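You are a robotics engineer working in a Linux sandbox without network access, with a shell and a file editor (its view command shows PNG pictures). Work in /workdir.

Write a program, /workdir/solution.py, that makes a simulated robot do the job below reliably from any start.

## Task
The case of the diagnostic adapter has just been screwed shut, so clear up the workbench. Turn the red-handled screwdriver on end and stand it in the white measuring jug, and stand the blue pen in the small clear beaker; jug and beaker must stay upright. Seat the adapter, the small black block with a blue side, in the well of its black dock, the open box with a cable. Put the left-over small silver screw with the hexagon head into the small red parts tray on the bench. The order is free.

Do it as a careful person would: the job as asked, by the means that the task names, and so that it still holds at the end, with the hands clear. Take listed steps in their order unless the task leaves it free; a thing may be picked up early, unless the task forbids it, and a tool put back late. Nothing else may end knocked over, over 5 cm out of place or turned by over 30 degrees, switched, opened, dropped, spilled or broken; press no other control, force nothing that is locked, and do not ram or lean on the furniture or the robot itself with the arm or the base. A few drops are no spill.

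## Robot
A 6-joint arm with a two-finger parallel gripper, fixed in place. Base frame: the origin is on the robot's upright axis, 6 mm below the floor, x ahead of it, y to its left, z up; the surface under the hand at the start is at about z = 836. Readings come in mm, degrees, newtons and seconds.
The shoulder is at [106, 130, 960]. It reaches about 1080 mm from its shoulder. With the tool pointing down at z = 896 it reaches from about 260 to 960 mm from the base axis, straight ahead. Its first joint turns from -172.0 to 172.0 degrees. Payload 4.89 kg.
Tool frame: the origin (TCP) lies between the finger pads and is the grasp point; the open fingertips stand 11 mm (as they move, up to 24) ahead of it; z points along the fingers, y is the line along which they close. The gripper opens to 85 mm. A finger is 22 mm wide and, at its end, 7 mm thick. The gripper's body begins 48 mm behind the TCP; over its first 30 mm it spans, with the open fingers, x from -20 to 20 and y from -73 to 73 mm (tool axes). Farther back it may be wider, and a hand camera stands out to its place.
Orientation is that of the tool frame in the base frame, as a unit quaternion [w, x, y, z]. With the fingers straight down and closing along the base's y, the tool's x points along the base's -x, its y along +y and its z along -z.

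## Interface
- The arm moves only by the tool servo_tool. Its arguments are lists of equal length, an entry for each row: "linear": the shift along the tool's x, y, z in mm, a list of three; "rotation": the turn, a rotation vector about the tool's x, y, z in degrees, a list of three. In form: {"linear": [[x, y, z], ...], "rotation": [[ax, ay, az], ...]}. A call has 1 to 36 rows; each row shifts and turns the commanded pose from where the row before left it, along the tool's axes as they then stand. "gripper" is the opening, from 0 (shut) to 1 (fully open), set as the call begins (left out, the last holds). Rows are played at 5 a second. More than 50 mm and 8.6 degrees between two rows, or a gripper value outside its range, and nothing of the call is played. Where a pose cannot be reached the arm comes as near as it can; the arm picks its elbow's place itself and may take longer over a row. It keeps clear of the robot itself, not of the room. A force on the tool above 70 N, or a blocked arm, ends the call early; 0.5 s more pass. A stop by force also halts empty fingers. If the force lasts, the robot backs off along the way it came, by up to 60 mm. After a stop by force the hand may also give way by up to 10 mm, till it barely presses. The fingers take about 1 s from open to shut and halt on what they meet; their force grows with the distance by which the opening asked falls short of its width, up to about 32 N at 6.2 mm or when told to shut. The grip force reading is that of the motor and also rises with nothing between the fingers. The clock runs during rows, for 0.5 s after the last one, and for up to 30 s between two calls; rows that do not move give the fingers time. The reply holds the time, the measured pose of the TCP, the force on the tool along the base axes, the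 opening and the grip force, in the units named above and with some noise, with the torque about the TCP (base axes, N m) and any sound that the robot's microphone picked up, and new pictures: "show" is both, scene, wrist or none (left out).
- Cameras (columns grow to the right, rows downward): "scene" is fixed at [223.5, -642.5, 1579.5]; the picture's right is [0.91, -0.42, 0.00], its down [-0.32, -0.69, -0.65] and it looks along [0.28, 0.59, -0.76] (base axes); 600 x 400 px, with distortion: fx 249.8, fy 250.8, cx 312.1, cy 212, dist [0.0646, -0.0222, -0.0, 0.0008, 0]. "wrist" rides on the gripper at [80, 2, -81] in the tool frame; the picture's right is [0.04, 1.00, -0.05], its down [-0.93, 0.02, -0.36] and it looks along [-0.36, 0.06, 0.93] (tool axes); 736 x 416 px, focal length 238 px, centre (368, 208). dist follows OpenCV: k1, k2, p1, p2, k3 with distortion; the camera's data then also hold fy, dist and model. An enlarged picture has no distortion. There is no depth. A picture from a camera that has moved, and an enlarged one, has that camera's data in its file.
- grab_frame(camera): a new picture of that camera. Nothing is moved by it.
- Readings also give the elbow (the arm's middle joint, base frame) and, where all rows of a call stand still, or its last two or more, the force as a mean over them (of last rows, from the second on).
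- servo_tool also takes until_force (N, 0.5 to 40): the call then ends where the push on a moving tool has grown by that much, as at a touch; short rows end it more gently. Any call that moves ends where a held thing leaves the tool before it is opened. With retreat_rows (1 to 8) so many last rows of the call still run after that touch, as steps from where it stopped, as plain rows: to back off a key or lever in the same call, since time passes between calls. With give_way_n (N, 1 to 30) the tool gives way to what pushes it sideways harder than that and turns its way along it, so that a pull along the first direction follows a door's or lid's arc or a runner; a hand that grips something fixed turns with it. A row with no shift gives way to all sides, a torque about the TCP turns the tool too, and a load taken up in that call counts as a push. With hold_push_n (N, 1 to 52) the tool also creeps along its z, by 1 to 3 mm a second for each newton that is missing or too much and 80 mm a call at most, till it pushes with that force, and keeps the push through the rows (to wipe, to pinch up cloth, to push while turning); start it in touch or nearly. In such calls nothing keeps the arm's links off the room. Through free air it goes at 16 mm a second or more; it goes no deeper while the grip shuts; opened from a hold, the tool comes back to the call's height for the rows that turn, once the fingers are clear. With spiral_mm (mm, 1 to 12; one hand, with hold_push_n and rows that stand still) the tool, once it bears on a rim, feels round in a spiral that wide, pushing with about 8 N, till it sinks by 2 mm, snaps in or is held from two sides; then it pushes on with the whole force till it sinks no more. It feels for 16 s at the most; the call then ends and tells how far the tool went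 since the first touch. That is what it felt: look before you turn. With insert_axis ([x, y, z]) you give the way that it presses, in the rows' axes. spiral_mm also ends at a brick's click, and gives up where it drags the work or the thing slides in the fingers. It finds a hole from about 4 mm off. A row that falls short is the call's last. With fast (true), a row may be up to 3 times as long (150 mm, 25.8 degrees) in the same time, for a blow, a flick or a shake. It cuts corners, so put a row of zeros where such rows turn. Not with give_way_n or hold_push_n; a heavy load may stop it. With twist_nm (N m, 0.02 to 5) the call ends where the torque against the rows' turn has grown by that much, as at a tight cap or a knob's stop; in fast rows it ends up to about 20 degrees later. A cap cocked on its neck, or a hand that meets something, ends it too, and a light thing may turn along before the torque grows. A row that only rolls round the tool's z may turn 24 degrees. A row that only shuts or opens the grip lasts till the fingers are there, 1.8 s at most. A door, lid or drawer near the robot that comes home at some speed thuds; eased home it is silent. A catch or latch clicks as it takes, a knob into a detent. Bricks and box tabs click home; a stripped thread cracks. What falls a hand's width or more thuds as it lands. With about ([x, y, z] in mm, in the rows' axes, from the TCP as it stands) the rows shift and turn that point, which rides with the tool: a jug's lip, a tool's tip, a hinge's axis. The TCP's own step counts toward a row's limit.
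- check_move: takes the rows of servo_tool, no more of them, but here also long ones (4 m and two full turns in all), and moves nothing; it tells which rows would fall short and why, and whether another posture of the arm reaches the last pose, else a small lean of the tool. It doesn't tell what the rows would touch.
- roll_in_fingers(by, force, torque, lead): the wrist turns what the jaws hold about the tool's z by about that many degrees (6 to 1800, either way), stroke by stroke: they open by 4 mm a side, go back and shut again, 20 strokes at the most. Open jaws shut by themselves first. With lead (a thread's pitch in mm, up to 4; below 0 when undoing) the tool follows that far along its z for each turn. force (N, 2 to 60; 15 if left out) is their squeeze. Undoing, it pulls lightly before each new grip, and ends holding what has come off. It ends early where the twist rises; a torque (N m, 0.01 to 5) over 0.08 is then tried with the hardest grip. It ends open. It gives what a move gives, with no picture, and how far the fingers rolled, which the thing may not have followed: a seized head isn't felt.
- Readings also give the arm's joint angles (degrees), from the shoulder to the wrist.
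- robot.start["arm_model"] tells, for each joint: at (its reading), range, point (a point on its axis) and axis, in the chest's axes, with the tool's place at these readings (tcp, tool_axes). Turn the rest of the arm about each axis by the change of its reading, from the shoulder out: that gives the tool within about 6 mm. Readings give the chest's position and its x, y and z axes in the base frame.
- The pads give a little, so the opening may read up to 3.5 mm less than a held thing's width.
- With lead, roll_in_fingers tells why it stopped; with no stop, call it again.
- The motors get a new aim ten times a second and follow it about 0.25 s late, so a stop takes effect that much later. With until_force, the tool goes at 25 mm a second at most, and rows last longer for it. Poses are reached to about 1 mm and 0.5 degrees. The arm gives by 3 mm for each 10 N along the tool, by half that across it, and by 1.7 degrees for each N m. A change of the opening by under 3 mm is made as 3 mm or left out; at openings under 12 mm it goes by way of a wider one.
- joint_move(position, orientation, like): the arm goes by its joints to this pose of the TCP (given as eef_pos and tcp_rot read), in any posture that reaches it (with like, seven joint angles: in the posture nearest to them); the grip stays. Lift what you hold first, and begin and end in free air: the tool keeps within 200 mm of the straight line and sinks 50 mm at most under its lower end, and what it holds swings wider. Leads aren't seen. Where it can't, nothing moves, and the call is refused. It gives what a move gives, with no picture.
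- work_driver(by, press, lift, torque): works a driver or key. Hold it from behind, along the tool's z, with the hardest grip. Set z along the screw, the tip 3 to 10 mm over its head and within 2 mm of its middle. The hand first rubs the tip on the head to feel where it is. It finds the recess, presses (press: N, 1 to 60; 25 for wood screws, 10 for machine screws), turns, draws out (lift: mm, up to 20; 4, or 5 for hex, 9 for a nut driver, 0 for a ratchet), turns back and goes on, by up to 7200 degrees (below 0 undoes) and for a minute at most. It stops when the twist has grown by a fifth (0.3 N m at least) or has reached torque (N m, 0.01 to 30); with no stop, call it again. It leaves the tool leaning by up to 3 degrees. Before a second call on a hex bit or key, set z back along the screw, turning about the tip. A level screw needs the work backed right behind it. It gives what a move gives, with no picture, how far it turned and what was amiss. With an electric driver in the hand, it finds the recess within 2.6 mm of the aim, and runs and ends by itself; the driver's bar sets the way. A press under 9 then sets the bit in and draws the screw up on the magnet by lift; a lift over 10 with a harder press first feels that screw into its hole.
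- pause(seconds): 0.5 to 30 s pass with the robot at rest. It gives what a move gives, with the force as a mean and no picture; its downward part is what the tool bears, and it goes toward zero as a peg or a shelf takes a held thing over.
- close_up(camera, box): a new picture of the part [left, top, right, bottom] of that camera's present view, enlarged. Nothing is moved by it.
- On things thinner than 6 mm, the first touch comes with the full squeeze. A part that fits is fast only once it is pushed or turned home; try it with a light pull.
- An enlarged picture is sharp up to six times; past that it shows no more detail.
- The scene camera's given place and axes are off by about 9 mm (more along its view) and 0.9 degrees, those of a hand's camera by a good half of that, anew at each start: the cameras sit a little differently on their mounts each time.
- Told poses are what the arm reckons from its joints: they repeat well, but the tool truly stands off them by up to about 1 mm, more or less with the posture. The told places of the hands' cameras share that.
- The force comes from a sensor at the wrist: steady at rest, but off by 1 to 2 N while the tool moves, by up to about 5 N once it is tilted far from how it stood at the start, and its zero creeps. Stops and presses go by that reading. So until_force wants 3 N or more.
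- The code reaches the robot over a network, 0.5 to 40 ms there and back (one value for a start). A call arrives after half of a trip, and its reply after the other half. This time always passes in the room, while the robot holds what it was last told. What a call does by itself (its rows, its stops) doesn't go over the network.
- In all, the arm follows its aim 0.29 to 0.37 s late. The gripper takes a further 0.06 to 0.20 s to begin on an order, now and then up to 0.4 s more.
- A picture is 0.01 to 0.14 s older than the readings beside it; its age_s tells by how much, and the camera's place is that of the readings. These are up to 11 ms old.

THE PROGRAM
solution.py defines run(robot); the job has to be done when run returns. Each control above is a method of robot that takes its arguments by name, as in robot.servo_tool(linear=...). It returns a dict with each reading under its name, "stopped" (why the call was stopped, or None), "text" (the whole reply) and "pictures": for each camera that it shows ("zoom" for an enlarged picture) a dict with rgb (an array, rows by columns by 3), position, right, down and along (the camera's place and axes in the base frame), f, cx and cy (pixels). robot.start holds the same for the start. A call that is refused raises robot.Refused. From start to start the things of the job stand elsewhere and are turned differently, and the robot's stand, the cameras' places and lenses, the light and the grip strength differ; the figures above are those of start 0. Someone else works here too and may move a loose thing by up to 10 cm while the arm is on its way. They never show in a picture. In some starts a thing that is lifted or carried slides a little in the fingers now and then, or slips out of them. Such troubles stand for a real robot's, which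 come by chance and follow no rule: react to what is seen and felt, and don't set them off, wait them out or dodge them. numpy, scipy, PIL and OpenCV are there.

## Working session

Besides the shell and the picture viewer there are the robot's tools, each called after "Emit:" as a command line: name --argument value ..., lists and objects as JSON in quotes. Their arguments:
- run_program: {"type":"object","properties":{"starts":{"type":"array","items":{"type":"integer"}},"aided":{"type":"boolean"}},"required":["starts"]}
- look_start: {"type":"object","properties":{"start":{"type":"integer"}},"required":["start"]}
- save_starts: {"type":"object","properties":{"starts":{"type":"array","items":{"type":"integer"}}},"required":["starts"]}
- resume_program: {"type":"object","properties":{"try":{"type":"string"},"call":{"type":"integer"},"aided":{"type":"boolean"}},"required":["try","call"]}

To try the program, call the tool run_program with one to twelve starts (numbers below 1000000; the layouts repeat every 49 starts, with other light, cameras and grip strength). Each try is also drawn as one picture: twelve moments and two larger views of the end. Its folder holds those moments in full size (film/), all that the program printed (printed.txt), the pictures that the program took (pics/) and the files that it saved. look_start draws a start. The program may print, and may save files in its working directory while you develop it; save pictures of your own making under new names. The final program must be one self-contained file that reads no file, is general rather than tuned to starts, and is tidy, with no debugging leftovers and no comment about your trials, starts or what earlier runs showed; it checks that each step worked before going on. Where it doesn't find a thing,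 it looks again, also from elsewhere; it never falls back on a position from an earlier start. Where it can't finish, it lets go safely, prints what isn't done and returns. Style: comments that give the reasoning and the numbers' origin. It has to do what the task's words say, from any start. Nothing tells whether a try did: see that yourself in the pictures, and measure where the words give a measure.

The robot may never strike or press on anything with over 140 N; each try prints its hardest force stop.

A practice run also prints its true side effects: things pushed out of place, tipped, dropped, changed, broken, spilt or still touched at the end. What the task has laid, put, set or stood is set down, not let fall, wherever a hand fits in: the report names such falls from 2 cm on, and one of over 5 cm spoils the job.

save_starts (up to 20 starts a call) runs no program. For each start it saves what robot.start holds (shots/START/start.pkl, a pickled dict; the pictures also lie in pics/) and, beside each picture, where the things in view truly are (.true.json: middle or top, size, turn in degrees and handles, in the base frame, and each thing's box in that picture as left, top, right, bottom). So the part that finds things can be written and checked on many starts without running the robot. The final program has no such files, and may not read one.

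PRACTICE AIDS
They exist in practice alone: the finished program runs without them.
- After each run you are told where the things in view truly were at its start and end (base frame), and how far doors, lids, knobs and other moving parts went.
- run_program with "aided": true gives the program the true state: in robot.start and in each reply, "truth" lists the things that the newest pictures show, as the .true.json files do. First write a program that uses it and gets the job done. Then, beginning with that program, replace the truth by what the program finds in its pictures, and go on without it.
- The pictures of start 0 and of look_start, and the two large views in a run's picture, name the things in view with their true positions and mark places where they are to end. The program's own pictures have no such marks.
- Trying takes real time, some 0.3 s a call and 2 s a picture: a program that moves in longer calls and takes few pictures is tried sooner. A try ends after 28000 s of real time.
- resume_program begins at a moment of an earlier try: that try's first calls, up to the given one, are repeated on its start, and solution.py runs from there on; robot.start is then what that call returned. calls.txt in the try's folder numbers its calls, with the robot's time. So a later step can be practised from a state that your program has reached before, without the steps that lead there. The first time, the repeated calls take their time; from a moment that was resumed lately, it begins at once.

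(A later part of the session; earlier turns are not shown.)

View /tmp/b.png

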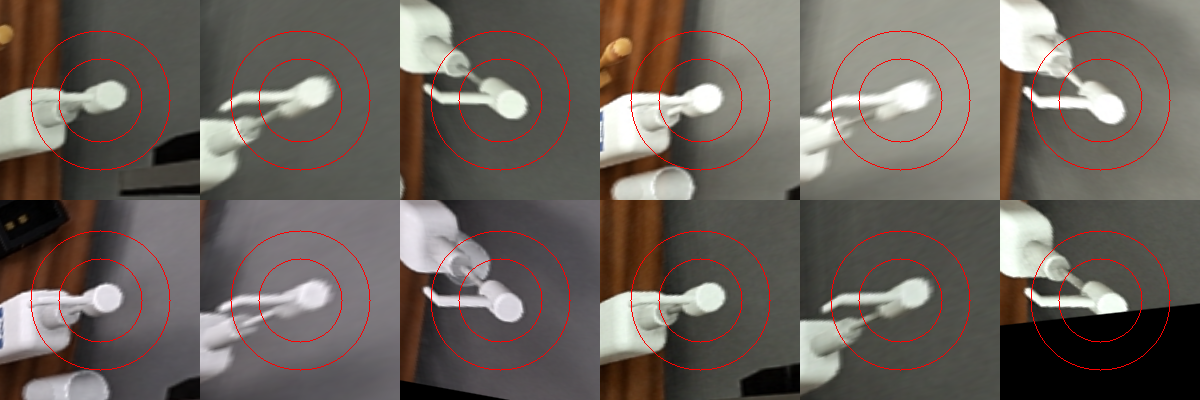

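```bash
cd /workdir && ls -la . src dev && wc -l src/*.py && cat src/10_geometry.py src/20_kinematics.py src/30_views.py
```

```text
.:
total 120
drwxr-xr-x  9 agent agent  4096 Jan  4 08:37 .
drwxr-xr-x 22 root  root   4096 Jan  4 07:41 ..
drwx------  3 agent agent  4096 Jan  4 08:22 .config
drwxr-xr-x  2 agent agent  4096 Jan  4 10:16 dev
drwxr-xr-x  2 agent agent  4096 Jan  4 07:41 pics
drwxr-xr-x 46 agent agent  4096 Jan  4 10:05 runs
drwxr-xr-x 42 agent agent  4096 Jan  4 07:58 shots
-rw-r--r--  1 agent agent 85049 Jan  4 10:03 solution.py
drwxr-xr-x  2 agent agent  4096 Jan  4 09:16 src
drwxr-xr-x  3 agent agent  4096 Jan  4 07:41 start0

dev:
total 160
drwxr-xr-x 2 agent agent 4096 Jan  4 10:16 .
drwxr-xr-x 9 agent agent 4096 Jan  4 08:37 ..
-rw-r--r-- 1 agent agent 1187 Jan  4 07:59 base0.py
-rw-r--r-- 1 agent agent 2723 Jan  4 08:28 benchframe.py
-rw-r--r-- 1 agent agent  950 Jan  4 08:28 benchframes.json
-rwxr-xr-x 1 agent agent  164 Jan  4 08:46 build.sh
-rw-r--r-- 1 agent agent 2259 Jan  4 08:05 cal0.py
-rw-r--r-- 1 agent agent  678 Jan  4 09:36 calls.py
-rw-r--r-- 1 agent agent 1533 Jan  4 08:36 col.py
-rw-r--r-- 1 agent agent 1136 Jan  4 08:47 collect.py
-rw-r--r-- 1 agent agent  355 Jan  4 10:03 dockcalls.py
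-rw-r--r-- 1 agent agent  271 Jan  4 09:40 ed.py
-rw-r--r-- 1 agent agent 1401 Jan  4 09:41 feas.py
-rw-r--r-- 1 agent agent  833 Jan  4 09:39 feas2.py
-rw-r--r-- 1 agent agent 1904 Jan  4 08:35 geo.py
-rw-r--r-- 1 agent agent 1309 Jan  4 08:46 layoutmap.py
-rw-r--r-- 1 agent agent 1881 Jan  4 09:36 lg.py
-rw-r--r-- 1 agent agent  439 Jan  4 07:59 mont.py
-rw-r--r-- 1 agent agent  872 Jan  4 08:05 ortho0.py
-rw-r--r-- 1 agent agent  827 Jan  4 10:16 path.py
-rw-r--r-- 1 agent agent 1434 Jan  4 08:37 reach.py
-rw-r--r-- 1 agent agent  450 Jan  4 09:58 show.py
-rw-r--r-- 1 agent agent 1002 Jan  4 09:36 slides.py
-rw-r--r-- 1 agent agent  931 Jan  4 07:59 summ.py
-rw-r--r-- 1 agent agent  805 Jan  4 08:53 t1.py
-rw-r--r-- 1 agent agent 1773 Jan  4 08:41 t2.py
-rw-r--r-- 1 agent agent 1569 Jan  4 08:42 t3.py
-rw-r--r-- 1 agent agent 1349 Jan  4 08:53 t4.py
-rw-r--r-- 1 agent agent 1507 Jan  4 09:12 t5.py
-rw-r--r-- 1 agent agent  879 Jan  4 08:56 t6.py
-rw-r--r-- 1 agent agent 1012 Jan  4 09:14 t7.py
-rw-r--r-- 1 agent agent  909 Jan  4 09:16 t8.py
-rw-r--r-- 1 agent agent  663 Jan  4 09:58 t9.py
-rw-r--r-- 1 agent agent  637 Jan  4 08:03 tile.py
-rw-r--r-- 1 agent agent  615 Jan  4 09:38 topview.py
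-rwxr-xr-x 1 agent agent  124 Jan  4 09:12 tr.sh
-rw-r--r-- 1 agent agent 4505 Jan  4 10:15 trace.py
-rw-r--r-- 1 agent agent 1148 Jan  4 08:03 util.py

src:
total 104
drwxr-xr-x 2 agent agent  4096 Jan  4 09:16 .
drwxr-xr-x 9 agent agent  4096 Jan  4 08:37 ..
-rw-r--r-- 1 agent agent  3085 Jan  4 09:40 10_geometry.py
-rw-r--r-- 1 agent agent  5637 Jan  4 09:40 20_kinematics.py
-rw-r--r-- 1 agent agent 11291 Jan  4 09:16 30_views.py
-rw-r--r-- 1 agent agent 16692 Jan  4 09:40 40_things.py
-rw-r--r-- 1 agent agent  5680 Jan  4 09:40 50_arm.py
-rw-r--r-- 1 agent agent 11759 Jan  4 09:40 60_room.py
-rw-r--r-- 1 agent agent  5141 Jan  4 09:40 70_chores.py
-rw-r--r-- 1 agent agent 21271 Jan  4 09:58 80_job.py
   97 src/10_geometry.py
  105 src/20_kinematics.py
  217 src/30_views.py
  306 src/40_things.py
  118 src/50_arm.py
  208 src/60_room.py
  106 src/70_chores.py
  405 src/80_job.py
 1562 total
import contextlib
import itertools
from dataclasses import dataclass, replace

import cv2
import numpy as np
from scipy.optimize import least_squares
from scipy.sparse.csgraph import dijkstra
from scipy.spatial.transform import Rotation


class Setback(Exception):
    """A step did not work out; the caller looks again and tries anew."""


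# --------------------------------------------------------------------------- geometry
# Poses are 4 x 4 matrices in mm; most helpers also take whole stacks of them.

def pose(axes=np.eye(3), origin=np.zeros(3)):
    axes, origin = np.asarray(axes, float), np.asarray(origin, float)
    out = np.zeros(np.broadcast_shapes(axes.shape[:-2], origin.shape[:-1]) + (4, 4))
    out[..., :3, :3], out[..., :3, 3], out[..., 3, 3] = axes, origin, 1
    return out


def vector(x, y, z):
    return np.stack(np.broadcast_arrays(x, y, z), -1).astype(float)


def shift(x=0, y=0, z=0):
    return pose(origin=vector(x, y, z))


def turn(axis, degrees):
    """Rotation about the x, y or z axis."""
    angle = np.radians(degrees)
    i, j = {"x": (1, 2), "y": (2, 0), "z": (0, 1)}[axis]
    out = pose(origin=np.zeros(np.shape(angle) + (3,)))
    out[..., i, i] = out[..., j, j] = np.cos(angle)
    out[..., j, i], out[..., i, j] = np.sin(angle), -np.sin(angle)
    return out


def nudge(six):
    """The pose for a rotation vector in degrees and a shift in mm."""
    return pose(Rotation.from_rotvec(six[:3], degrees=True).as_matrix(), six[3:])


def inverse(frame):
    back = np.swapaxes(frame[..., :3, :3], -1, -2)
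    return pose(back, -(back @ frame[..., :3, 3:])[..., 0])


def apply(frame, points):
    """Points (n x 3) given in a frame, or in each of a stack of frames, as seen from outside."""
    return np.asarray(points, float) @ np.swapaxes(frame[..., :3, :3], -1, -2) + frame[..., None, :3, 3]


def step_between(first, second):
    """Shift (mm) and rotation vector (degrees) that lead from one pose to the other, in the first's axes."""
    step = inverse(first) @ second
    return step[..., :3, 3], Rotation.from_matrix(step[..., :3, :3]).as_rotvec(degrees=True)


def length(vectors):
    return np.linalg.norm(vectors, axis=-1)


def unit(vectors):
    return vectors / length(vectors)[..., None]


def heading_of(direction):
    return np.degrees(np.arctan2(direction[..., 1], direction[..., 0]))


def ramp(value, zero, one):
    """0 at `zero`, 1 at `one`, linear between and flat beyond."""
    return np.clip((value - zero) / (one - zero), 0, 1)


def combinations(*choices):
    """One flat array for each list of choices, together running through all their combinations."""
    return [grid.ravel() for grid in np.meshgrid(*choices, indexing="ij")]


def best_of(rated):
    """The (score, choice) pair with the highest score."""
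    return max(rated, key=lambda pair: pair[0], default=(-np.inf, None))


def distance_to_segment(points, start, end):
    along = end - start
    share = np.clip(((points - start) * along).sum(-1) / (along * along).sum(-1), 0, 1)
    return length(points - start - share[..., None] * along)


# --------------------------------------------------------------------------- the arm's shape

FULL_GAP = 85.0
PAD_HALF_WIDTH = 11.0


def fingertip(gap):
    """How far the fingertips stand ahead of the TCP. They swing on 57.5 mm links: 11 mm open, 24 mm shut."""
    return np.sqrt(57.5 ** 2 - (gap / 2 - 5.5) ** 2) - 33.2


def hand_spheres(gap, camera):
    """Spheres (x, y, z, radius) round the hand in the tool frame; sizes from the data sheet and pictures of it."""
    tip, inner = fingertip(gap), gap / 2
    spheres = []
    for x, side in itertools.product((-7, 7), (-1, 1)):
        spheres += [(x, side * (inner + 4), tip - back, 5) for back in (4, 13, 22, 31)]
        spheres += [(x, side * (inner + 10), tip - 44, 12), (x, side * (inner + 24), tip - 53, 12),
                    (x, side * 57, -74, 17)]
    spheres += [(0, -14, -92, 33), (0, 14, -92, 33), (-46, 0, -103, 22), (-46, 0, -125, 22), (55, 0, -110, 15),
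                (*(camera[:3, 3] - 14 * camera[:3, 2]), 25), (0, 0, -125, 42), (0, 0, -155, 42)]
    return np.array(spheres, float)


def hand_outline(gap):
    """Convex pieces (corner points, tool frame) of the parts of the hand that its own camera sees."""
    tip, inner = fingertip(gap), gap / 2
    profiles = [(11, [(inner, tip), (inner + 8, tip), (inner + 14, tip - 38), (inner, tip - 38)]),
                (20, [(inner, tip - 38), (inner + 32, tip - 44), (72, -80), (30, -90), (5, -76)]),
                (38, [(0, -70), (30, -70), (42, -90), (0, -90)]), (20, [(0, -62), (25, -62), (0, -90)])]
    return [np.array([(x, side * y, z) for x in (-half, half) for y, z in profile], float)
            for half, profile in profiles for side in (-1, 1)]


class Kinematics:
    """Closed-form kinematics of the arm in the posture it starts in: elbow up, wrist not flipped."""

    # The listed third joint is a rigid stand-in.
    REAL = [0, 1, 3, 4, 5, 6]
    # The post on the robot's stand behind the arm: foot, top and radius.
    MAST = (np.array([-88.0, -156, 700]), np.array([-88.0, -156, 1800]), 35)

    def __init__(self, start):
        model = start["arm_model"]
        points = np.array(model["point"], float)[self.REAL]
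        axes = np.array(model["axis"], float)[self.REAL]
        self.root = points[0] + np.round(start["chest position"])
        self.upper_arm = length(np.cross(points[2] - points[1], axes[1]))
        self.forearm = length(np.cross(points[3] - points[2], axes[1]))
        self.sideways = (points[5] - points[0]) @ axes[1]
        self.wrist = length(np.cross(points[5] - points[4], axes[5]))
        self.tool = (model["tcp"] - points[4]) @ axes[5]
        # Stay 4 degrees off the stops, and away from the stretched elbow and the folded wrist,
        # where small steps of the tool take large ones of the joints.
        self.limits = np.array(model["range"], float)[self.REAL] + [4, -4]
        self.limits[2, 0], self.limits[4] = 10, (20, 155)

    def frames(self, joints):
        """Frames at the shoulder, the elbow, the first wrist joint, the wrist's middle and the TCP."""
        q = np.moveaxis(joints, -1, 0)
        shoulder = pose(origin=self.root) @ turn("z", q[0])
        elbow = shoulder @ turn("y", q[1]) @ shift(z=self.upper_arm)
        wrist = elbow @ turn("y", q[2]) @ shift(z=self.forearm) @ turn("y", -q[3])
        middle = wrist @ shift(self.wrist, self.sideways)
        tool = middle @ turn("x", 90 - q[4]) @ turn("y", 180) @ turn("z", q[5]) @ shift(z=self.tool)
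        return shoulder, elbow, wrist, middle, tool

    def tool_pose(self, joints):
        return self.frames(joints)[-1]

    def joints_for(self, tool):
        """Joint angles for tool poses, and whether they lie within the limits."""
        along = tool[..., :3, 2]
        x, y, z = np.moveaxis(tool[..., :3, 3] - self.tool * along - self.root, -1, 0)
        out = np.sqrt(np.maximum(x * x + y * y - self.sideways ** 2, 0))
        swing = np.arctan2(y, x) - np.arctan2(self.sideways, out)
        pitch = np.arctan2(along[..., 0] * np.cos(swing) + along[..., 1] * np.sin(swing), -along[..., 2])
        roll = np.arcsin(np.clip(along[..., 0] * np.sin(swing) - along[..., 1] * np.cos(swing), -1, 1))
        out, z = out - self.wrist * np.cos(pitch), z - self.wrist * np.sin(pitch)
        a, b = self.upper_arm, self.forearm
        bend = np.arccos(np.clip((out * out + z * z - a * a - b * b) / (2 * a * b), -1, 1))
        lean = np.arctan2(out, z) - np.arctan2(b * np.sin(bend), a + b * np.cos(bend))
        joints = np.degrees(np.stack([swing, lean, bend, lean + bend + pitch, np.pi / 2 + roll, 0 * roll], -1))
        rest = inverse(self.tool_pose(joints)) @ tool
        joints[..., 5] = heading_of(rest[..., :3, 0])
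        within = ((joints >= self.limits[:, 0]) & (joints <= self.limits[:, 1])).all(-1)
        return joints, within & (out > 60)

    def links(self, joints):
        """Capsules (start, end, radius) round the arm's castings, from the base out to the tool flange."""
        shoulder, elbow, wrist, middle, tool = self.frames(joints)

        def at(frame, *point):
            return apply(frame, [point])

        side = self.sideways
        return [(at(shoulder, 0, 0, -170), at(shoulder, 0, 0, 15), 70),
                (at(shoulder, 0, side, 0), at(elbow, 0, side, 0), 62),
                (at(elbow, 0, side + 10, 0), at(elbow, 0, 15, 0), 62),
                (at(elbow, 0, 7, 0), at(wrist, 0, 7, 0), 43),
                (at(wrist, 0, -17, 0), at(wrist, 0, side, 0), 44),
                (at(wrist, -20, side, 0), at(middle, 0, 0, 0), 44),
                (at(tool, 0, 0, -self.tool - 20), at(tool, 0, 0, -180), 44)]


# --------------------------------------------------------------------------- pictures

# How far the hand's camera is said to sit off its told pose: degrees about, and mm along, its axes.
MOUNT_ERROR = np.array([0.5, 0.5, 0.5, 5, 5, 5])


class View:
    """A picture with its camera's pose, and its colours judged against the wood of the bench."""

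    def __init__(self, picture, mount=np.eye(4), hidden=()):
        """mount corrects the camera's told pose; hidden lists convex pieces (base frame) that block the view."""
        self.rgb = picture["rgb"]
        self.told = pose(np.column_stack([picture[k] for k in ("right", "down", "along")]), picture["position"])
        self.pose = self.told @ mount
        self.focal = np.array([picture["f"], picture.get("fy", picture["f"])], float)
        # The camera counts from the picture's corner, arrays from the first pixel's middle.
        self.centre = np.array([picture["cx"], picture["cy"]]) - 0.5
        self.radial = np.array(picture.get("dist", (0, 0)), float)[:2]
        self.size = np.array(self.rgb.shape[1::-1])
        self.open = np.ones(self.rgb.shape[:2], np.float32)
        for piece in hidden:
            self.hide(piece)
        self._judge_colours()

    @property
    def eye(self):
        return self.pose[:3, 3]

    def project(self, points):
        local = (points - self.eye) @ self.pose[:3, :3]
        flat = local[..., :2] / np.maximum(local[..., 2:], 1)
        square = np.minimum((flat * flat).sum(-1, keepdims=True), 3)
        return self.centre + self.focal * flat * (1 + self.radial[0] * square + self.radial[1] * square ** 2)

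    def bearings(self, pixels):
        """Unit rays through pixels, in the camera's own axes."""
        flat = bent = (pixels - self.centre) / self.focal
        for _ in range(5):
            square = (flat * flat).sum(-1, keepdims=True)
            flat = bent / (1 + self.radial[0] * square + self.radial[1] * square ** 2)
        return unit(vector(flat[..., 0], flat[..., 1], 1))

    def tone_at(self, tone, points):
        """A tone at (rows x columns x 3) points, and whether they are in sight."""
        pixels = self.project(points)
        return sample(self.tones[tone], pixels), sample(self.open, pixels) > 0.99

    def outline(self, piece):
        return cv2.convexHull(np.clip(self.project(piece), -2e4, 2e4).round().astype(np.int32))

    def hide(self, piece, margin=4):
        """Leave out what a convex piece covers, with a margin in mm for errors in its place."""
        grown = piece[:, None] + margin * np.vstack([np.eye(3), -np.eye(3)])
        cv2.fillConvexPoly(self.open, self.outline(grown.reshape(-1, 3)), 0)

    def _judge_colours(self):
        """Make a map from 0 to 1 for each kind of colour.

        Exposure and white balance change with each picture. In logarithms they are mere offsets,
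        so all is measured from the wood, which fills much of every view. On these scales red
        plastic lies at redness 0.65 and more; warmth is 1 for wood, 0 for grey and near -1 for
        blue; lightness is about 1.2 for paper and -0.7 for black plastic, or 0 where it shines.
        """
        smooth = cv2.GaussianBlur(self.rgb.astype(np.float32), (0, 0), 0.7) + 6
        r, g, b = cv2.split(np.log(smooth))
        redness, warmth, lightness = r - g, r - b, np.log(cv2.cvtColor(smooth, cv2.COLOR_RGB2GRAY))
        wood = (self.open > 0) & (abs(redness - 0.5) < 0.33) & (abs(g - b - 0.48) < 0.38) & (lightness > 3.5)
        # With no wood in the picture, its usual colour has to do.
        of_wood = ([np.median(scale[wood]) for scale in (redness, warmth, lightness)] if wood.mean() > 0.02
                   else (0.5, 1.0, np.median(lightness) - 0.3))
        self.redness, self.lightness = redness - of_wood[0], lightness - of_wood[2]
        self.warmth = warmth / max(of_wood[1], 0.3)
        red, plain = ramp(self.redness, 0.22, 0.52), ramp(self.warmth, 0.7, 0.3)
        dark = np.maximum(plain * ramp(self.lightness, 0.45, 0.05), ramp(self.lightness, -0.8, -1.2) * (1 - red))
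        self.tones = {"red": red, "blue": ramp(self.warmth, 0.0, -0.5), "plain": plain, "dark": dark,
                      "black": ramp(self.lightness, -0.4, -0.9) * dark,
                      "pale": plain * ramp(self.lightness, -0.35, 0.05),
                      "milky": ramp(self.warmth, 0.85, 0.35) * ramp(self.lightness, -0.35, 0.05),
                      "tan": (1 - plain) * ramp(self.lightness - self.redness, 0.35, 0.7),
                      "wood": ramp(abs(self.redness), 0.32, 0.2) * (1 - np.maximum(plain, dark))}


def sample(image, pixels):
    """An image's values at (rows x columns x 2) pixel positions; 0 outside it."""
    return cv2.remap(image, pixels.astype(np.float32), None, cv2.INTER_LINEAR)


def landmarks(view):
    """Rays to a picture's SIFT points, and their descriptors."""
    finder = cv2.SIFT_create(nfeatures=1500, contrastThreshold=0.02, enable_precise_upscale=True)
    spots, looks = finder.detectAndCompute(cv2.cvtColor(view.rgb, cv2.COLOR_RGB2GRAY), view.open.astype(np.uint8))
    if len(spots) < 2:
        raise Setback("a picture shows nothing to go by")
    return view.bearings(np.array([spot.pt for spot in spots])), np.sqrt(looks / looks.sum(1, keepdims=True))


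def calibrate(views, rough_height):
    """Find how the hand's camera truly sits, and the bench's height, from several of its pictures.

    Two rays to the same landmark have to meet. The mount that makes them meet best is the true
    one, and the level on which most of them then meet is the bench's top.
    """
    marks = [landmarks(view) for view in views]
    pairs = [(i, j, marks[i][0][best.queryIdx], marks[j][0][best.trainIdx])
             for i, j in itertools.combinations(range(len(views)), 2)
             for best, second in cv2.BFMatcher().knnMatch(marks[i][1], marks[j][1], k=2)
             if best.distance < 0.8 * second.distance]
    if len(pairs) < 100:
        raise Setback("too few landmarks to calibrate the hand's camera")
    first, second, first_rays, second_rays = map(np.array, zip(*pairs))
    told = np.array([view.told for view in views])

    def meet(error):
        """By how many pixels the rays miss each other, where they meet, and whether that can be trusted."""
        cameras = told @ nudge(error)
        a = (cameras[first, :3, :3] @ first_rays[..., None])[..., 0]
        b = (cameras[second, :3, :3] @ second_rays[..., None])[..., 0]
        base, across = cameras[second, :3, 3] - cameras[first, :3, 3], np.cross(a, b)
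        sine = length(across) + 1e-9
        far_a, far_b = ((np.cross(base, ray) * across).sum(1) / sine ** 2 for ray in (b, a))
        miss = (base * across).sum(1) / sine / (np.hypot(far_a, far_b) + 1) * views[0].focal[0]
        sound = (np.minimum(far_a, far_b) > 200) & (np.maximum(far_a, far_b) < 1600) & (sine > 0.15)
        return miss, cameras[first, :3, 3] + a * far_a[:, None], sound

    error = np.zeros(6)
    # The told pose is good to some 10 pixels; SIFT places a point to about 0.3.
    for gate, loss in ((12, "soft_l1"), (2, "cauchy")):
        miss, _, sound = meet(error)
        kept = sound & (abs(miss) < gate)
        error = least_squares(lambda e: np.r_[meet(e)[0][kept], 0.3 * e / MOUNT_ERROR], error,
                              loss=loss, f_scale=0.3).x
    miss, points, sound = meet(error)
    heights = points[sound & (abs(miss) < 0.6), 2]
    levels = rough_height + np.arange(-40, 40, 0.25)
    votes = np.exp(-0.5 * ((heights[:, None] - levels) / 1.5) ** 2).sum(0)
    return nudge(error), levels[votes.argmax()]


class Plan:
    """A level grid of square cells onto which pictures are projected; rows run along its frame's x."""

    def __init__(self, frame, low, high, cell):
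        self.frame, self.low, self.cell = frame, np.array(low, float), cell
        x, y = np.meshgrid(*(np.arange(a, b, cell) for a, b in zip(low, high)), indexing="ij")
        self.shape = x.shape
        self.points = apply(frame, vector(x, y, 0))

    def cells(self, points):
        """Column and row of base-frame points."""
        local = (points - self.frame[:3, 3]) @ self.frame[:3, :2]
        return ((local - self.low) / self.cell)[..., ::-1]

    def place(self, cells):
        """Base-frame points of (column, row) positions."""
        local = np.asarray(cells, float)[..., ::-1] * self.cell + self.low
        return local @ self.frame[:3, :2].T + self.frame[:3, 3]

    def layers(self, views, tone, height=0):
        """For each view: a tone at this height above the cells, and whether the view shows that point."""
        values, shown = zip(*(view.tone_at(tone, self.points + [0, 0, height]) for view in views))
        return np.array(values), np.array(shown)

    def mean(self, views, tone, height=0):
        values, shown = self.layers(views, tone, height)
        return (values * shown).sum(0) / np.maximum(shown.sum(0), 1).astype(np.float32)

    def most(self, views, tone, height=0):
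        values, shown = self.layers(views, tone, height)
        return (values * shown).max(0)

    def footprint(self, pieces, margin=0):
        mask = np.zeros(self.shape, np.uint8)
        for piece in pieces:
            cv2.fillConvexPoly(mask, cv2.convexHull(self.cells(piece).round().astype(np.int32)), 1)
        return cv2.dilate(mask, disc(margin / self.cell)) > 0


def disc(radius):
    return cv2.getStructuringElement(cv2.MORPH_ELLIPSE, (2 * round(radius) + 1,) * 2)


def blobs(mask):
    """The (column, row) positions in each connected patch of a mask, largest first."""
    count, labels, boxes, _ = cv2.connectedComponentsWithStats(mask.astype(np.uint8))
    patches = [np.argwhere(labels[y:y + h, x:x + w] == k)[:, ::-1] + (x, y)
               for k, (x, y, w, h, _) in zip(range(count), boxes) if k]
    return sorted((patch.astype(np.float32) for patch in patches), key=len, reverse=True)


BENCH = np.array([730.0, 1600.0])


def find_bench(views, height):
    """The bench's frame: its origin at the top's front right corner, x toward the wall.

    The top is the rectangle of its size that takes in the most wood and the least of anything else.
    """
    cell = 6
    plan = Plan(shift(z=height), (-900, -1500), (2100, 1500), cell)
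    wood, shown = plan.layers(views, "wood")
    # Things cover much of the top, so what is not wood counts little against it.
    votes = (((wood - 0.15) * shown).sum(0) / (shown.sum(0) + 0.5)).astype(np.float32)
    window = tuple((BENCH[::-1] / cell).round().astype(int))

    def best_at(heading):
        turned = Plan(turn("z", heading) @ shift(z=height), (0, -1500), (1400, 1500), cell)
        sums = cv2.blur(sample(votes, plan.cells(turned.points)), window, borderType=cv2.BORDER_CONSTANT)
        # Where an end is out of sight, a whole stretch of places does equally well; take its middle.
        return sums.max(), heading, turned.place(np.argwhere(sums > sums.max() - 1e-4).mean(0)[::-1])

    rough = max(map(best_at, np.arange(-75, 76, 5)), key=lambda match: match[0])[1]
    score, heading, middle = max(map(best_at, rough + np.arange(-4, 4.1, 0.25)), key=lambda match: match[0])
    if score < 0.04:
        raise Setback("no bench in sight")
    return shift(*middle) @ turn("z", heading) @ shift(*-BENCH / 2)
```

```bash
cd /workdir && cat src/40_things.py
```

```text
# --------------------------------------------------------------------------- the things

def block(size, rounding=0, middle=(0, 0, 0)):
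    """Corner points of a box with rounded edges."""
    corners = np.array(list(itertools.product((-1, 1), repeat=3)))
    bulges = unit(np.array(list(itertools.product((0, 1), repeat=3))[1:], float)) if rounding else np.zeros((1, 3))
    return (corners[:, None] * (np.array(size) / 2 - rounding + rounding * bulges)).reshape(-1, 3) + middle


def turned_part(*profile, sides=24):
    """Points of a body that is round about z, from (z, radius) pairs."""
    angles = np.arange(sides) * 2 * np.pi / sides
    return np.vstack([vector(radius * np.cos(angles), radius * np.sin(angles), z) for z, radius in profile])


def rod_part(*profile):
    """The same, round about x."""
    return turned_part(*profile, sides=12)[:, ::-1]


def walls(long, wide, high, thick):
    """The four walls of an open box."""
    return [wall for side in (-0.5, 0.5) for wall in (block((long, thick, high), 0, (0, side * (wide - thick), 0)),
                                                      block((thick, wide, high), 0, (side * (long - thick), 0, 0)))]


@dataclass(eq=False)
class Kind:
    """A thing's shape: convex parts (tone, points) about its middle, x along it and z up as it rests.

    The first part is the one searched for. A part with no tone is only something to keep clear of.
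    """
    name: str
    parts: list
    symmetry: int  # it looks the same after so many degrees; 0 if it is round
    least_score: float = 0.5  # a match below this is taken for something else
    hollow: list = None  # the pieces to keep clear of, if there is room inside it

    @property
    def pieces(self):
        return [points for _, points in self.parts]

    @property
    def points(self):
        return np.vstack(self.pieces)

    @property
    def rest(self):
        """The height of its middle above what it rests on."""
        return -self.points[:, 2].min()

    @property
    def size(self):
        return np.ptp(self.points, axis=0)


# Sizes in mm, as measured on the things. Rods have their point at +x.
SCREWDRIVER = Kind("screwdriver", [("red", rod_part((-100, 6.5), (-91, 12), (-38, 12), (-4, 11))),
                                   ("pale", rod_part((0, 3), (100, 3)))], 360)
PEN = Kind("pen", [("blue", rod_part((-69, 4.5), (53, 4.5), (69, 0.8)))], 360)
SCREW = Kind("screw", [("pale", rod_part((-17.5, 4), (17.5, 4))),
                       ("pale", rod_part((-17.5, 6.5), (-12, 6.5)))], 360, 0.55)
ADAPTER = Kind("adapter", [("dark", block((80, 46, 50), 7))], 180)
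DOCK = Kind("dock", [("dark", np.vstack([block((112, 78, 32)), block((120, 85, 9), 3, (0, 0, -11.5))]))], 180,
            hollow=walls(114, 80, 32, 13))
TRAY = Kind("tray", [("red", (turned_part((-15, 12), (15, 18), sides=12) + block((164, 94, 0))[::2, None])
                      .reshape(-1, 3))], 180, hollow=walls(200, 130, 30, 9))
JUG = Kind("jug", [("plain", turned_part((-62.5, 41), (62.5, 47))), (None, block((46, 14, 90), 0, (67, 0, 5)))], 0)
BEAKER = Kind("beaker", [("milky", turned_part((-37.5, 25), (37.5, 29)))], 0)
COMPUTER = Kind("computer", [("black", block((200, 115, 320), 10))], 180)
BOTTLE = Kind("pump bottle", [("pale", block((75, 60, 140), 12, (0, 0, -28))),
                              (None, turned_part((42, 36), (98, 42)))], 180, 0.6)
REMOTE = Kind("remote control", [("dark", block((160, 44, 17), 5))], 180)
STAMP = Kind("stamp", [("tan", turned_part((14, 8), (20, 13), (26, 14), (32, 13), (39, 6))),
                       (None, turned_part((-39, 31), (-12, 31)))], 0, 0.3)
RODS = (PEN, SCREWDRIVER)

# How far these floors lie above the bench.
VESSEL_FLOOR, WELL_FLOOR, TRAY_FLOOR = 6.0, 10.0, 4.0

# How far a pose may be off: degrees about and mm along the axes of a frame at the thing.
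ON_BENCH = np.array([0, 0, 30, 30, 30, 0])
ANYHOW = np.array([20, 20, 20, 20, 20, 20])
BETWEEN_PADS = np.array([0, 8, 0.5, 8, 0.5, 2])


def outline_points(view, piece, count):
    """Points spread evenly round the outline of a convex piece, and the outward normals there in the picture."""
    pixels = view.project(piece)
    ring = cv2.convexHull(pixels.astype(np.float32), returnPoints=False)[:, 0]
    after = np.roll(ring, -1)
    spans = length(piece[after] - piece[ring])
    marks = (np.arange(count) + 0.5) / count * spans.sum()
    edge = np.searchsorted(np.cumsum(spans), marks)
    share = (1 + (marks - np.cumsum(spans)[edge]) / spans[edge])[:, None]
    along = unit(pixels[after[edge]] - pixels[ring[edge]] + 1e-9)
    return piece[ring[edge]] * (1 - share) + piece[after[edge]] * share, along[:, ::-1] * (1, -1)


def crossings(kind, place, views, offsets):
    """Run across a thing's expected outlines, at offsets in mm outward.

    Gives for each view and part: the view, the outline's points and normals where it is in
    sight, the pixels to a mm there, the tones met, and how many points there are in all.
    """
    for view, (tone, points) in itertools.product(views, kind.parts):
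        piece = apply(place, points)
        if tone is None or ((piece - view.eye) @ view.pose[:3, 2]).min() < 10:
            continue
        count = 90 if points is kind.parts[0][1] else 40
        rim, normals = outline_points(view, piece, count)
        scale = view.focal[0] / ((rim - view.eye) @ view.pose[:3, 2])
        pixels = view.project(rim)[:, None] + (normals * scale[:, None])[:, None] * offsets[:, None]
        shown = sample(view.open, pixels).min(1) > 0.99
        if shown.any():
            yield view, rim[shown], normals[shown], scale[shown], sample(view.tones[tone], pixels[shown]), count


def agreement(kind, place, views):
    """From 0 to 1: how much of the outline has the thing's tone inside and not outside.

    Where the background has that tone as well, nothing can be told; that earns a little.
    """
    earned, share = [], 0
    for *_, tones, count in crossings(kind, place, views, np.array([-4, -3, -2, 3, 4.5])):
        inside, outside = tones[:, :3].max(1), tones[:, 3:].min(1)
        earned.append(inside * (1 - 0.7 * outside))
        share += len(tones) / count
    return float(np.concatenate(earned).mean() * ramp(share, 0.1, 0.4)) if earned else 0.0


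def fit(kind, place, views, play=ON_BENCH, pivot=None, reaches=(10, 7, 5, 3, 3, 2)):
    """Move a thing's pose within its play (about a pivot, else level at its middle) till its outline lies on edges."""
    pivot = shift(*place[:3, 3]) if pivot is None else pivot
    motions, total = np.diag(play)[play > 0], 0

    def moved(amounts):
        return pivot @ nudge(amounts @ motions) @ inverse(pivot)

    for reach in reaches:
        offsets = np.linspace(-1.5 * reach, 1.5 * reach, 37)
        trials = [moved(amounts) for amounts in 0.01 * np.eye(len(motions))]
        rows = []
        for view, rim, normals, scale, tones, _ in crossings(kind, place, views, offsets):
            # The edge is where the tone drops most from the 6 samples inside to the 6 outside.
            sums = np.cumsum(np.pad(tones, ((0, 0), (1, 0))), 1)
            drops = (sums[:, 6:-7] - sums[:, :-13] - sums[:, 13:] + sums[:, 7:-6]) / 6
            drops *= 1 - 0.15 * (offsets[6:-6] / reach) ** 2
            pixels = view.project(rim)
            slopes = [((view.project(apply(trial, rim)) - pixels) * normals).sum(1) / scale / 0.01 for trial in trials]
            rows.append(np.column_stack([*slopes, offsets[6:-6][drops.argmax(1)], ramp(drops.max(1), 0.08, 0.5)]))
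        if not rows:
            break
        rows = np.vstack(rows)
        slopes, misses, strengths = rows[:, :-2], rows[:, -2], rows[:, -1]
        amounts = np.zeros(len(motions))
        for _ in range(4):
            weights = strengths / (1 + ((misses - slopes @ amounts) / (0.4 * reach)) ** 2)
            amounts = np.linalg.solve(slopes.T * weights @ slopes + np.eye(len(motions)),
                                      slopes.T * weights @ misses - total)
        place, pivot, total = moved(amounts) @ place, moved(amounts) @ pivot, total + amounts
    return place


def likely_places(kind, views, plan):
    """The poses on a plan where a patch of the thing's tone has the footprint of its first part."""
    tone, points = kind.parts[0]
    low, high = points.min(0), points.max(0)
    # Only on the footprint do the views show the tone both near the part's foot and near its top.
    shares = (0.5,) if high[2] - low[2] < 28 else (0.15, 0.5, 0.85)
    heights = kind.rest + low[2] + np.array(shares) * (high[2] - low[2])
    solid = np.min([plan.mean(views, tone, height) for height in heights], 0) ** 1.5
    middle = (low + high) / 2 * (1, 1, 0)
    half = plan.cell * (np.ceil((length(high - low) / 2 + 12) / plan.cell) + 0.01)
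    stencil = Plan(np.eye(4), (-half, -half), (half, half), plan.cell)
    # Step by the angle at which the ends move by half the part's width.
    headings = np.arange(0, 180, min(15, 57 * (high - low)[1] / (high - low)[0]) if kind.symmetry else 180)
    best, best_heading = np.full(plan.shape, -1, np.float32), np.zeros(plan.shape)
    for heading in headings:
        piece = [apply(turn("z", heading), points - middle)]
        inner = stencil.footprint(piece)
        ring = stencil.footprint(piece, 10) & ~inner
        match = cv2.filter2D(solid, -1, inner / inner.sum() - 0.8 * ring / ring.sum())
        best_heading[match > best], best = heading, np.maximum(best, match)
    for _ in range(20):
        _, match, _, cell = cv2.minMaxLoc(best)
        if match < 0.1:
            return
        cv2.circle(best, cell, round(0.5 * (high - low)[0] / plan.cell), -1, cv2.FILLED)
        for flip in {0: (0,), 180: (0, 90), 360: (0, 180)}[kind.symmetry]:
            yield (pose(plan.frame[:3, :3], plan.place(cell)) @ turn("z", best_heading[cell[::-1]] + flip)
                   @ shift(*-middle[:2], kind.rest))


def screw_matches(views, plan):
    """The screw mirrors what is round it, so it has no true outline: rate each lone silver streak by its size."""
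    silver, grey = (plan.mean(views, tone, 10) for tone in ("pale", "plain"))
    witnesses = plan.layers(views, "pale", 10)[1].sum(0)
    # A sheen on the wood is grey too, so try several levels of grey.
    for level in (0.3, 0.6, 0.9):
        streaks = cv2.morphologyEx((grey > level).astype(np.uint8), cv2.MORPH_CLOSE, disc(2 / plan.cell))
        alone = cv2.blur((witnesses > 0) * ramp(grey, 0.6, 0.2), (round(50 / plan.cell),) * 2)
        for patch in blobs(streaks):
            if not 80 < len(patch) * plan.cell ** 2 < 600:
                continue
            points, cells = plan.place(patch), tuple(patch.T[::-1].astype(int))
            along = np.linalg.svd(points - points.mean(0), full_matrices=False)[2][0]
            axes = turn("z", heading_of(along))
            x, y, z = apply(inverse(axes), points).T
            long, wide, middle = np.ptp(x) + plan.cell, np.ptp(y) + plan.cell, (x.min() + x.max()) / 2
            score = (ramp(abs(long - 35), 14, 3) * ramp(wide, 22, 16) * ramp(np.percentile(silver[cells], 75), 0.1, 0.9)
                     * ramp(alone[cells].mean(), 0.2, 0.75) * ramp(witnesses[cells].mean() / len(views), 0, 0.5))
            # The head makes its end the heavier one.
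            yield float(score), axes @ shift(middle, y.mean(), z[0] + SCREW.rest) @ turn("z", 180 * (x.mean() > middle))


def with_handle_found(place, views):
    """The jug's pose, turned so that x points to where the views show its handle."""
    poses = place @ turn("z", np.arange(0, 360, 5))
    handles = apply(poses, [(60, 0, 42), (72, 0, 42), (83, 0, 35), (82, 0, 20), (80, 0, 0), (76, 0, -20)])
    seen, total = np.zeros(len(poses)), np.full(len(poses), 2.0)
    for view in views:
        beside = cv2.fillConvexPoly(view.open.copy(), view.outline(apply(place, JUG.pieces[0] * (1.06, 1.06, 1))), 0)
        shown = sample(beside, view.project(handles))
        seen += (shown * sample(view.tones["pale"], view.project(handles))).sum(1)
        total += shown.sum(1)
    return poses[np.argmax((seen + 1) / total)]


def as_fallen(kind, place, views):
    """The pose of a rod that may have come to lie across other things, from a guess that has it flat."""
    free = fit(kind, place, views, ANYHOW, reaches=(20, 20, 14, 10, 7, 5, 3, 3, 2))
    dip = np.degrees(np.arcsin(-free[2, 0]))
    # Less than 5 mm is within the error of the fit; steeper than 40 degrees it would stand, not lie.
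    if free[2, 3] - place[2, 3] < 5 or abs(dip) > 40:
        return place
    return shift(*free[:3, 3]) @ turn("z", heading_of(free[:3, 0])) @ turn("y", dip)


def find(kind, views, plan, possible, guess=None, fallen=False):
    """The score and pose of the best match for a thing that rests on a plan, among those that are `possible`."""
    if kind is SCREW:
        matches = screw_matches(views, plan)
    else:
        likely = itertools.islice((place for place in likely_places(kind, views, plan) if possible(place)), 8)
        # The taller a thing is, the more of the bench it hides, and the farther off the first guess is.
        reaches = [reach for reach in (40, 30, 20, 14) if reach <= kind.rest / 4] + [10, 7, 5, 3, 3, 2]
        places = [fit(kind, place, views, reaches=reaches) for place in likely]
        if fallen and kind in RODS:
            places += [as_fallen(kind, place, views) for place in places]
        matches = [(agreement(kind, place, views), place) for place in places]
        if guess is not None:
            # In a near tie the thing is taken to be where it was.
            place = fit(kind, guess, views, reaches=reaches)
            matches.append((1.04 * agreement(kind, place, views), place))
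    score, place = best_of(match for match in matches if possible(match[1]))
    return score, with_handle_found(place, views) if kind is JUG and place is not None else place


def label_offset(place, view):
    """How far from the middle of the adapter's top a view shows its white lettering (x, y); NaN if not at all."""
    x, y = np.meshgrid(np.arange(-32, 32.1, 0.5), np.arange(-16, 16.1, 0.5))
    top = place @ shift(z=ADAPTER.rest)
    pixels = view.project(apply(top, vector(x, y, 0)))
    lightness = sample(view.lightness, pixels)
    case, white = np.percentile(lightness, (50, 96))
    letters = (lightness > (case + 2 * white) / 3) & (sample(view.tones["pale"] - view.tones["blue"], pixels) > 0.5)
    # The letters cover about an eighth of this patch.
    if unit(view.eye - top[:3, 3]) @ top[:3, 2] < 0.25 or white - case < 0.5 or not 0.05 < letters.mean() < 0.25:
        return np.full(2, np.nan)
    return np.array([np.percentile(axis[letters], (3, 97)).mean() for axis in (x, y)])


def slid_in_hand(kind, place, views, pads):
    """Where a held rod is seen to be, from where it was thought to be and the pose of the pads."""
    tone, points = kind.parts[0]
    # First run along it, in case its ends are too far off for the fit to find them.
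    marks, slides = np.arange(-180, 180, 2.0), np.arange(-60, 61, 2.0)
    covered = (marks >= points[:, 0].min() + slides[:, None]) & (marks <= points[:, 0].max() + slides[:, None])
    votes = -0.02 * abs(slides)
    for view in views:
        values, shown = view.tone_at(tone, apply(place, vector(marks, 0, 0))[None])
        votes += (covered * shown * (values - 0.5)).sum(1)
    slide = slides[votes.argmax()]
    return fit(replace(kind, parts=kind.parts[:1]), place @ shift(slide if abs(slide) > 12 else 0), views,
               BETWEEN_PADS, pads, (12, 12, 8, 5, 3, 2, 2, 1.5, 1, 1))


def find_standing(rod, vessel, at, views):
    """The score and pose of a rod that has its point on the floor of a vessel and leans on its rim."""
    foot, mouth = (length(vessel.pieces[0][k, :2]) - 3 for k in (0, -1))
    out, around, bearing = combinations((0.1, 0.4, 0.7, 0.95), np.arange(0, 360, 20), np.arange(0, 360, 5))
    tips = (at @ turn("z", around) @ shift(out * foot, 0, VESSEL_FLOOR - vessel.rest))[:, :3, 3]
    ups = unit((at @ turn("z", bearing) @ shift(mouth - rod.rest, 0, vessel.rest))[:, :3, 3] - tips)
    # Its colour has to show from the rim up to its end, and not beyond.
    marks = tips[:, None] + ups[:, None] * (rod.size[0] + np.array([-60, -46, -32, -20, -9, 22]))[:, None]
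    scores = []
    for view in views:
        values, shown = view.tone_at(rod.parts[0][0], marks)
        scores.append((values * shown) @ (0.2, 0.2, 0.2, 0.2, 0.2, -0.1))
    scores = np.min(scores, 0)
    tip, up = tips[scores.argmax()], ups[scores.argmax()]
    leaning = turn("z", heading_of(up)) @ turn("y", 90 + np.degrees(np.arccos(up[2])))
    return scores.max(), shift(*tip) @ leaning @ shift(-rod.size[0] / 2)
```

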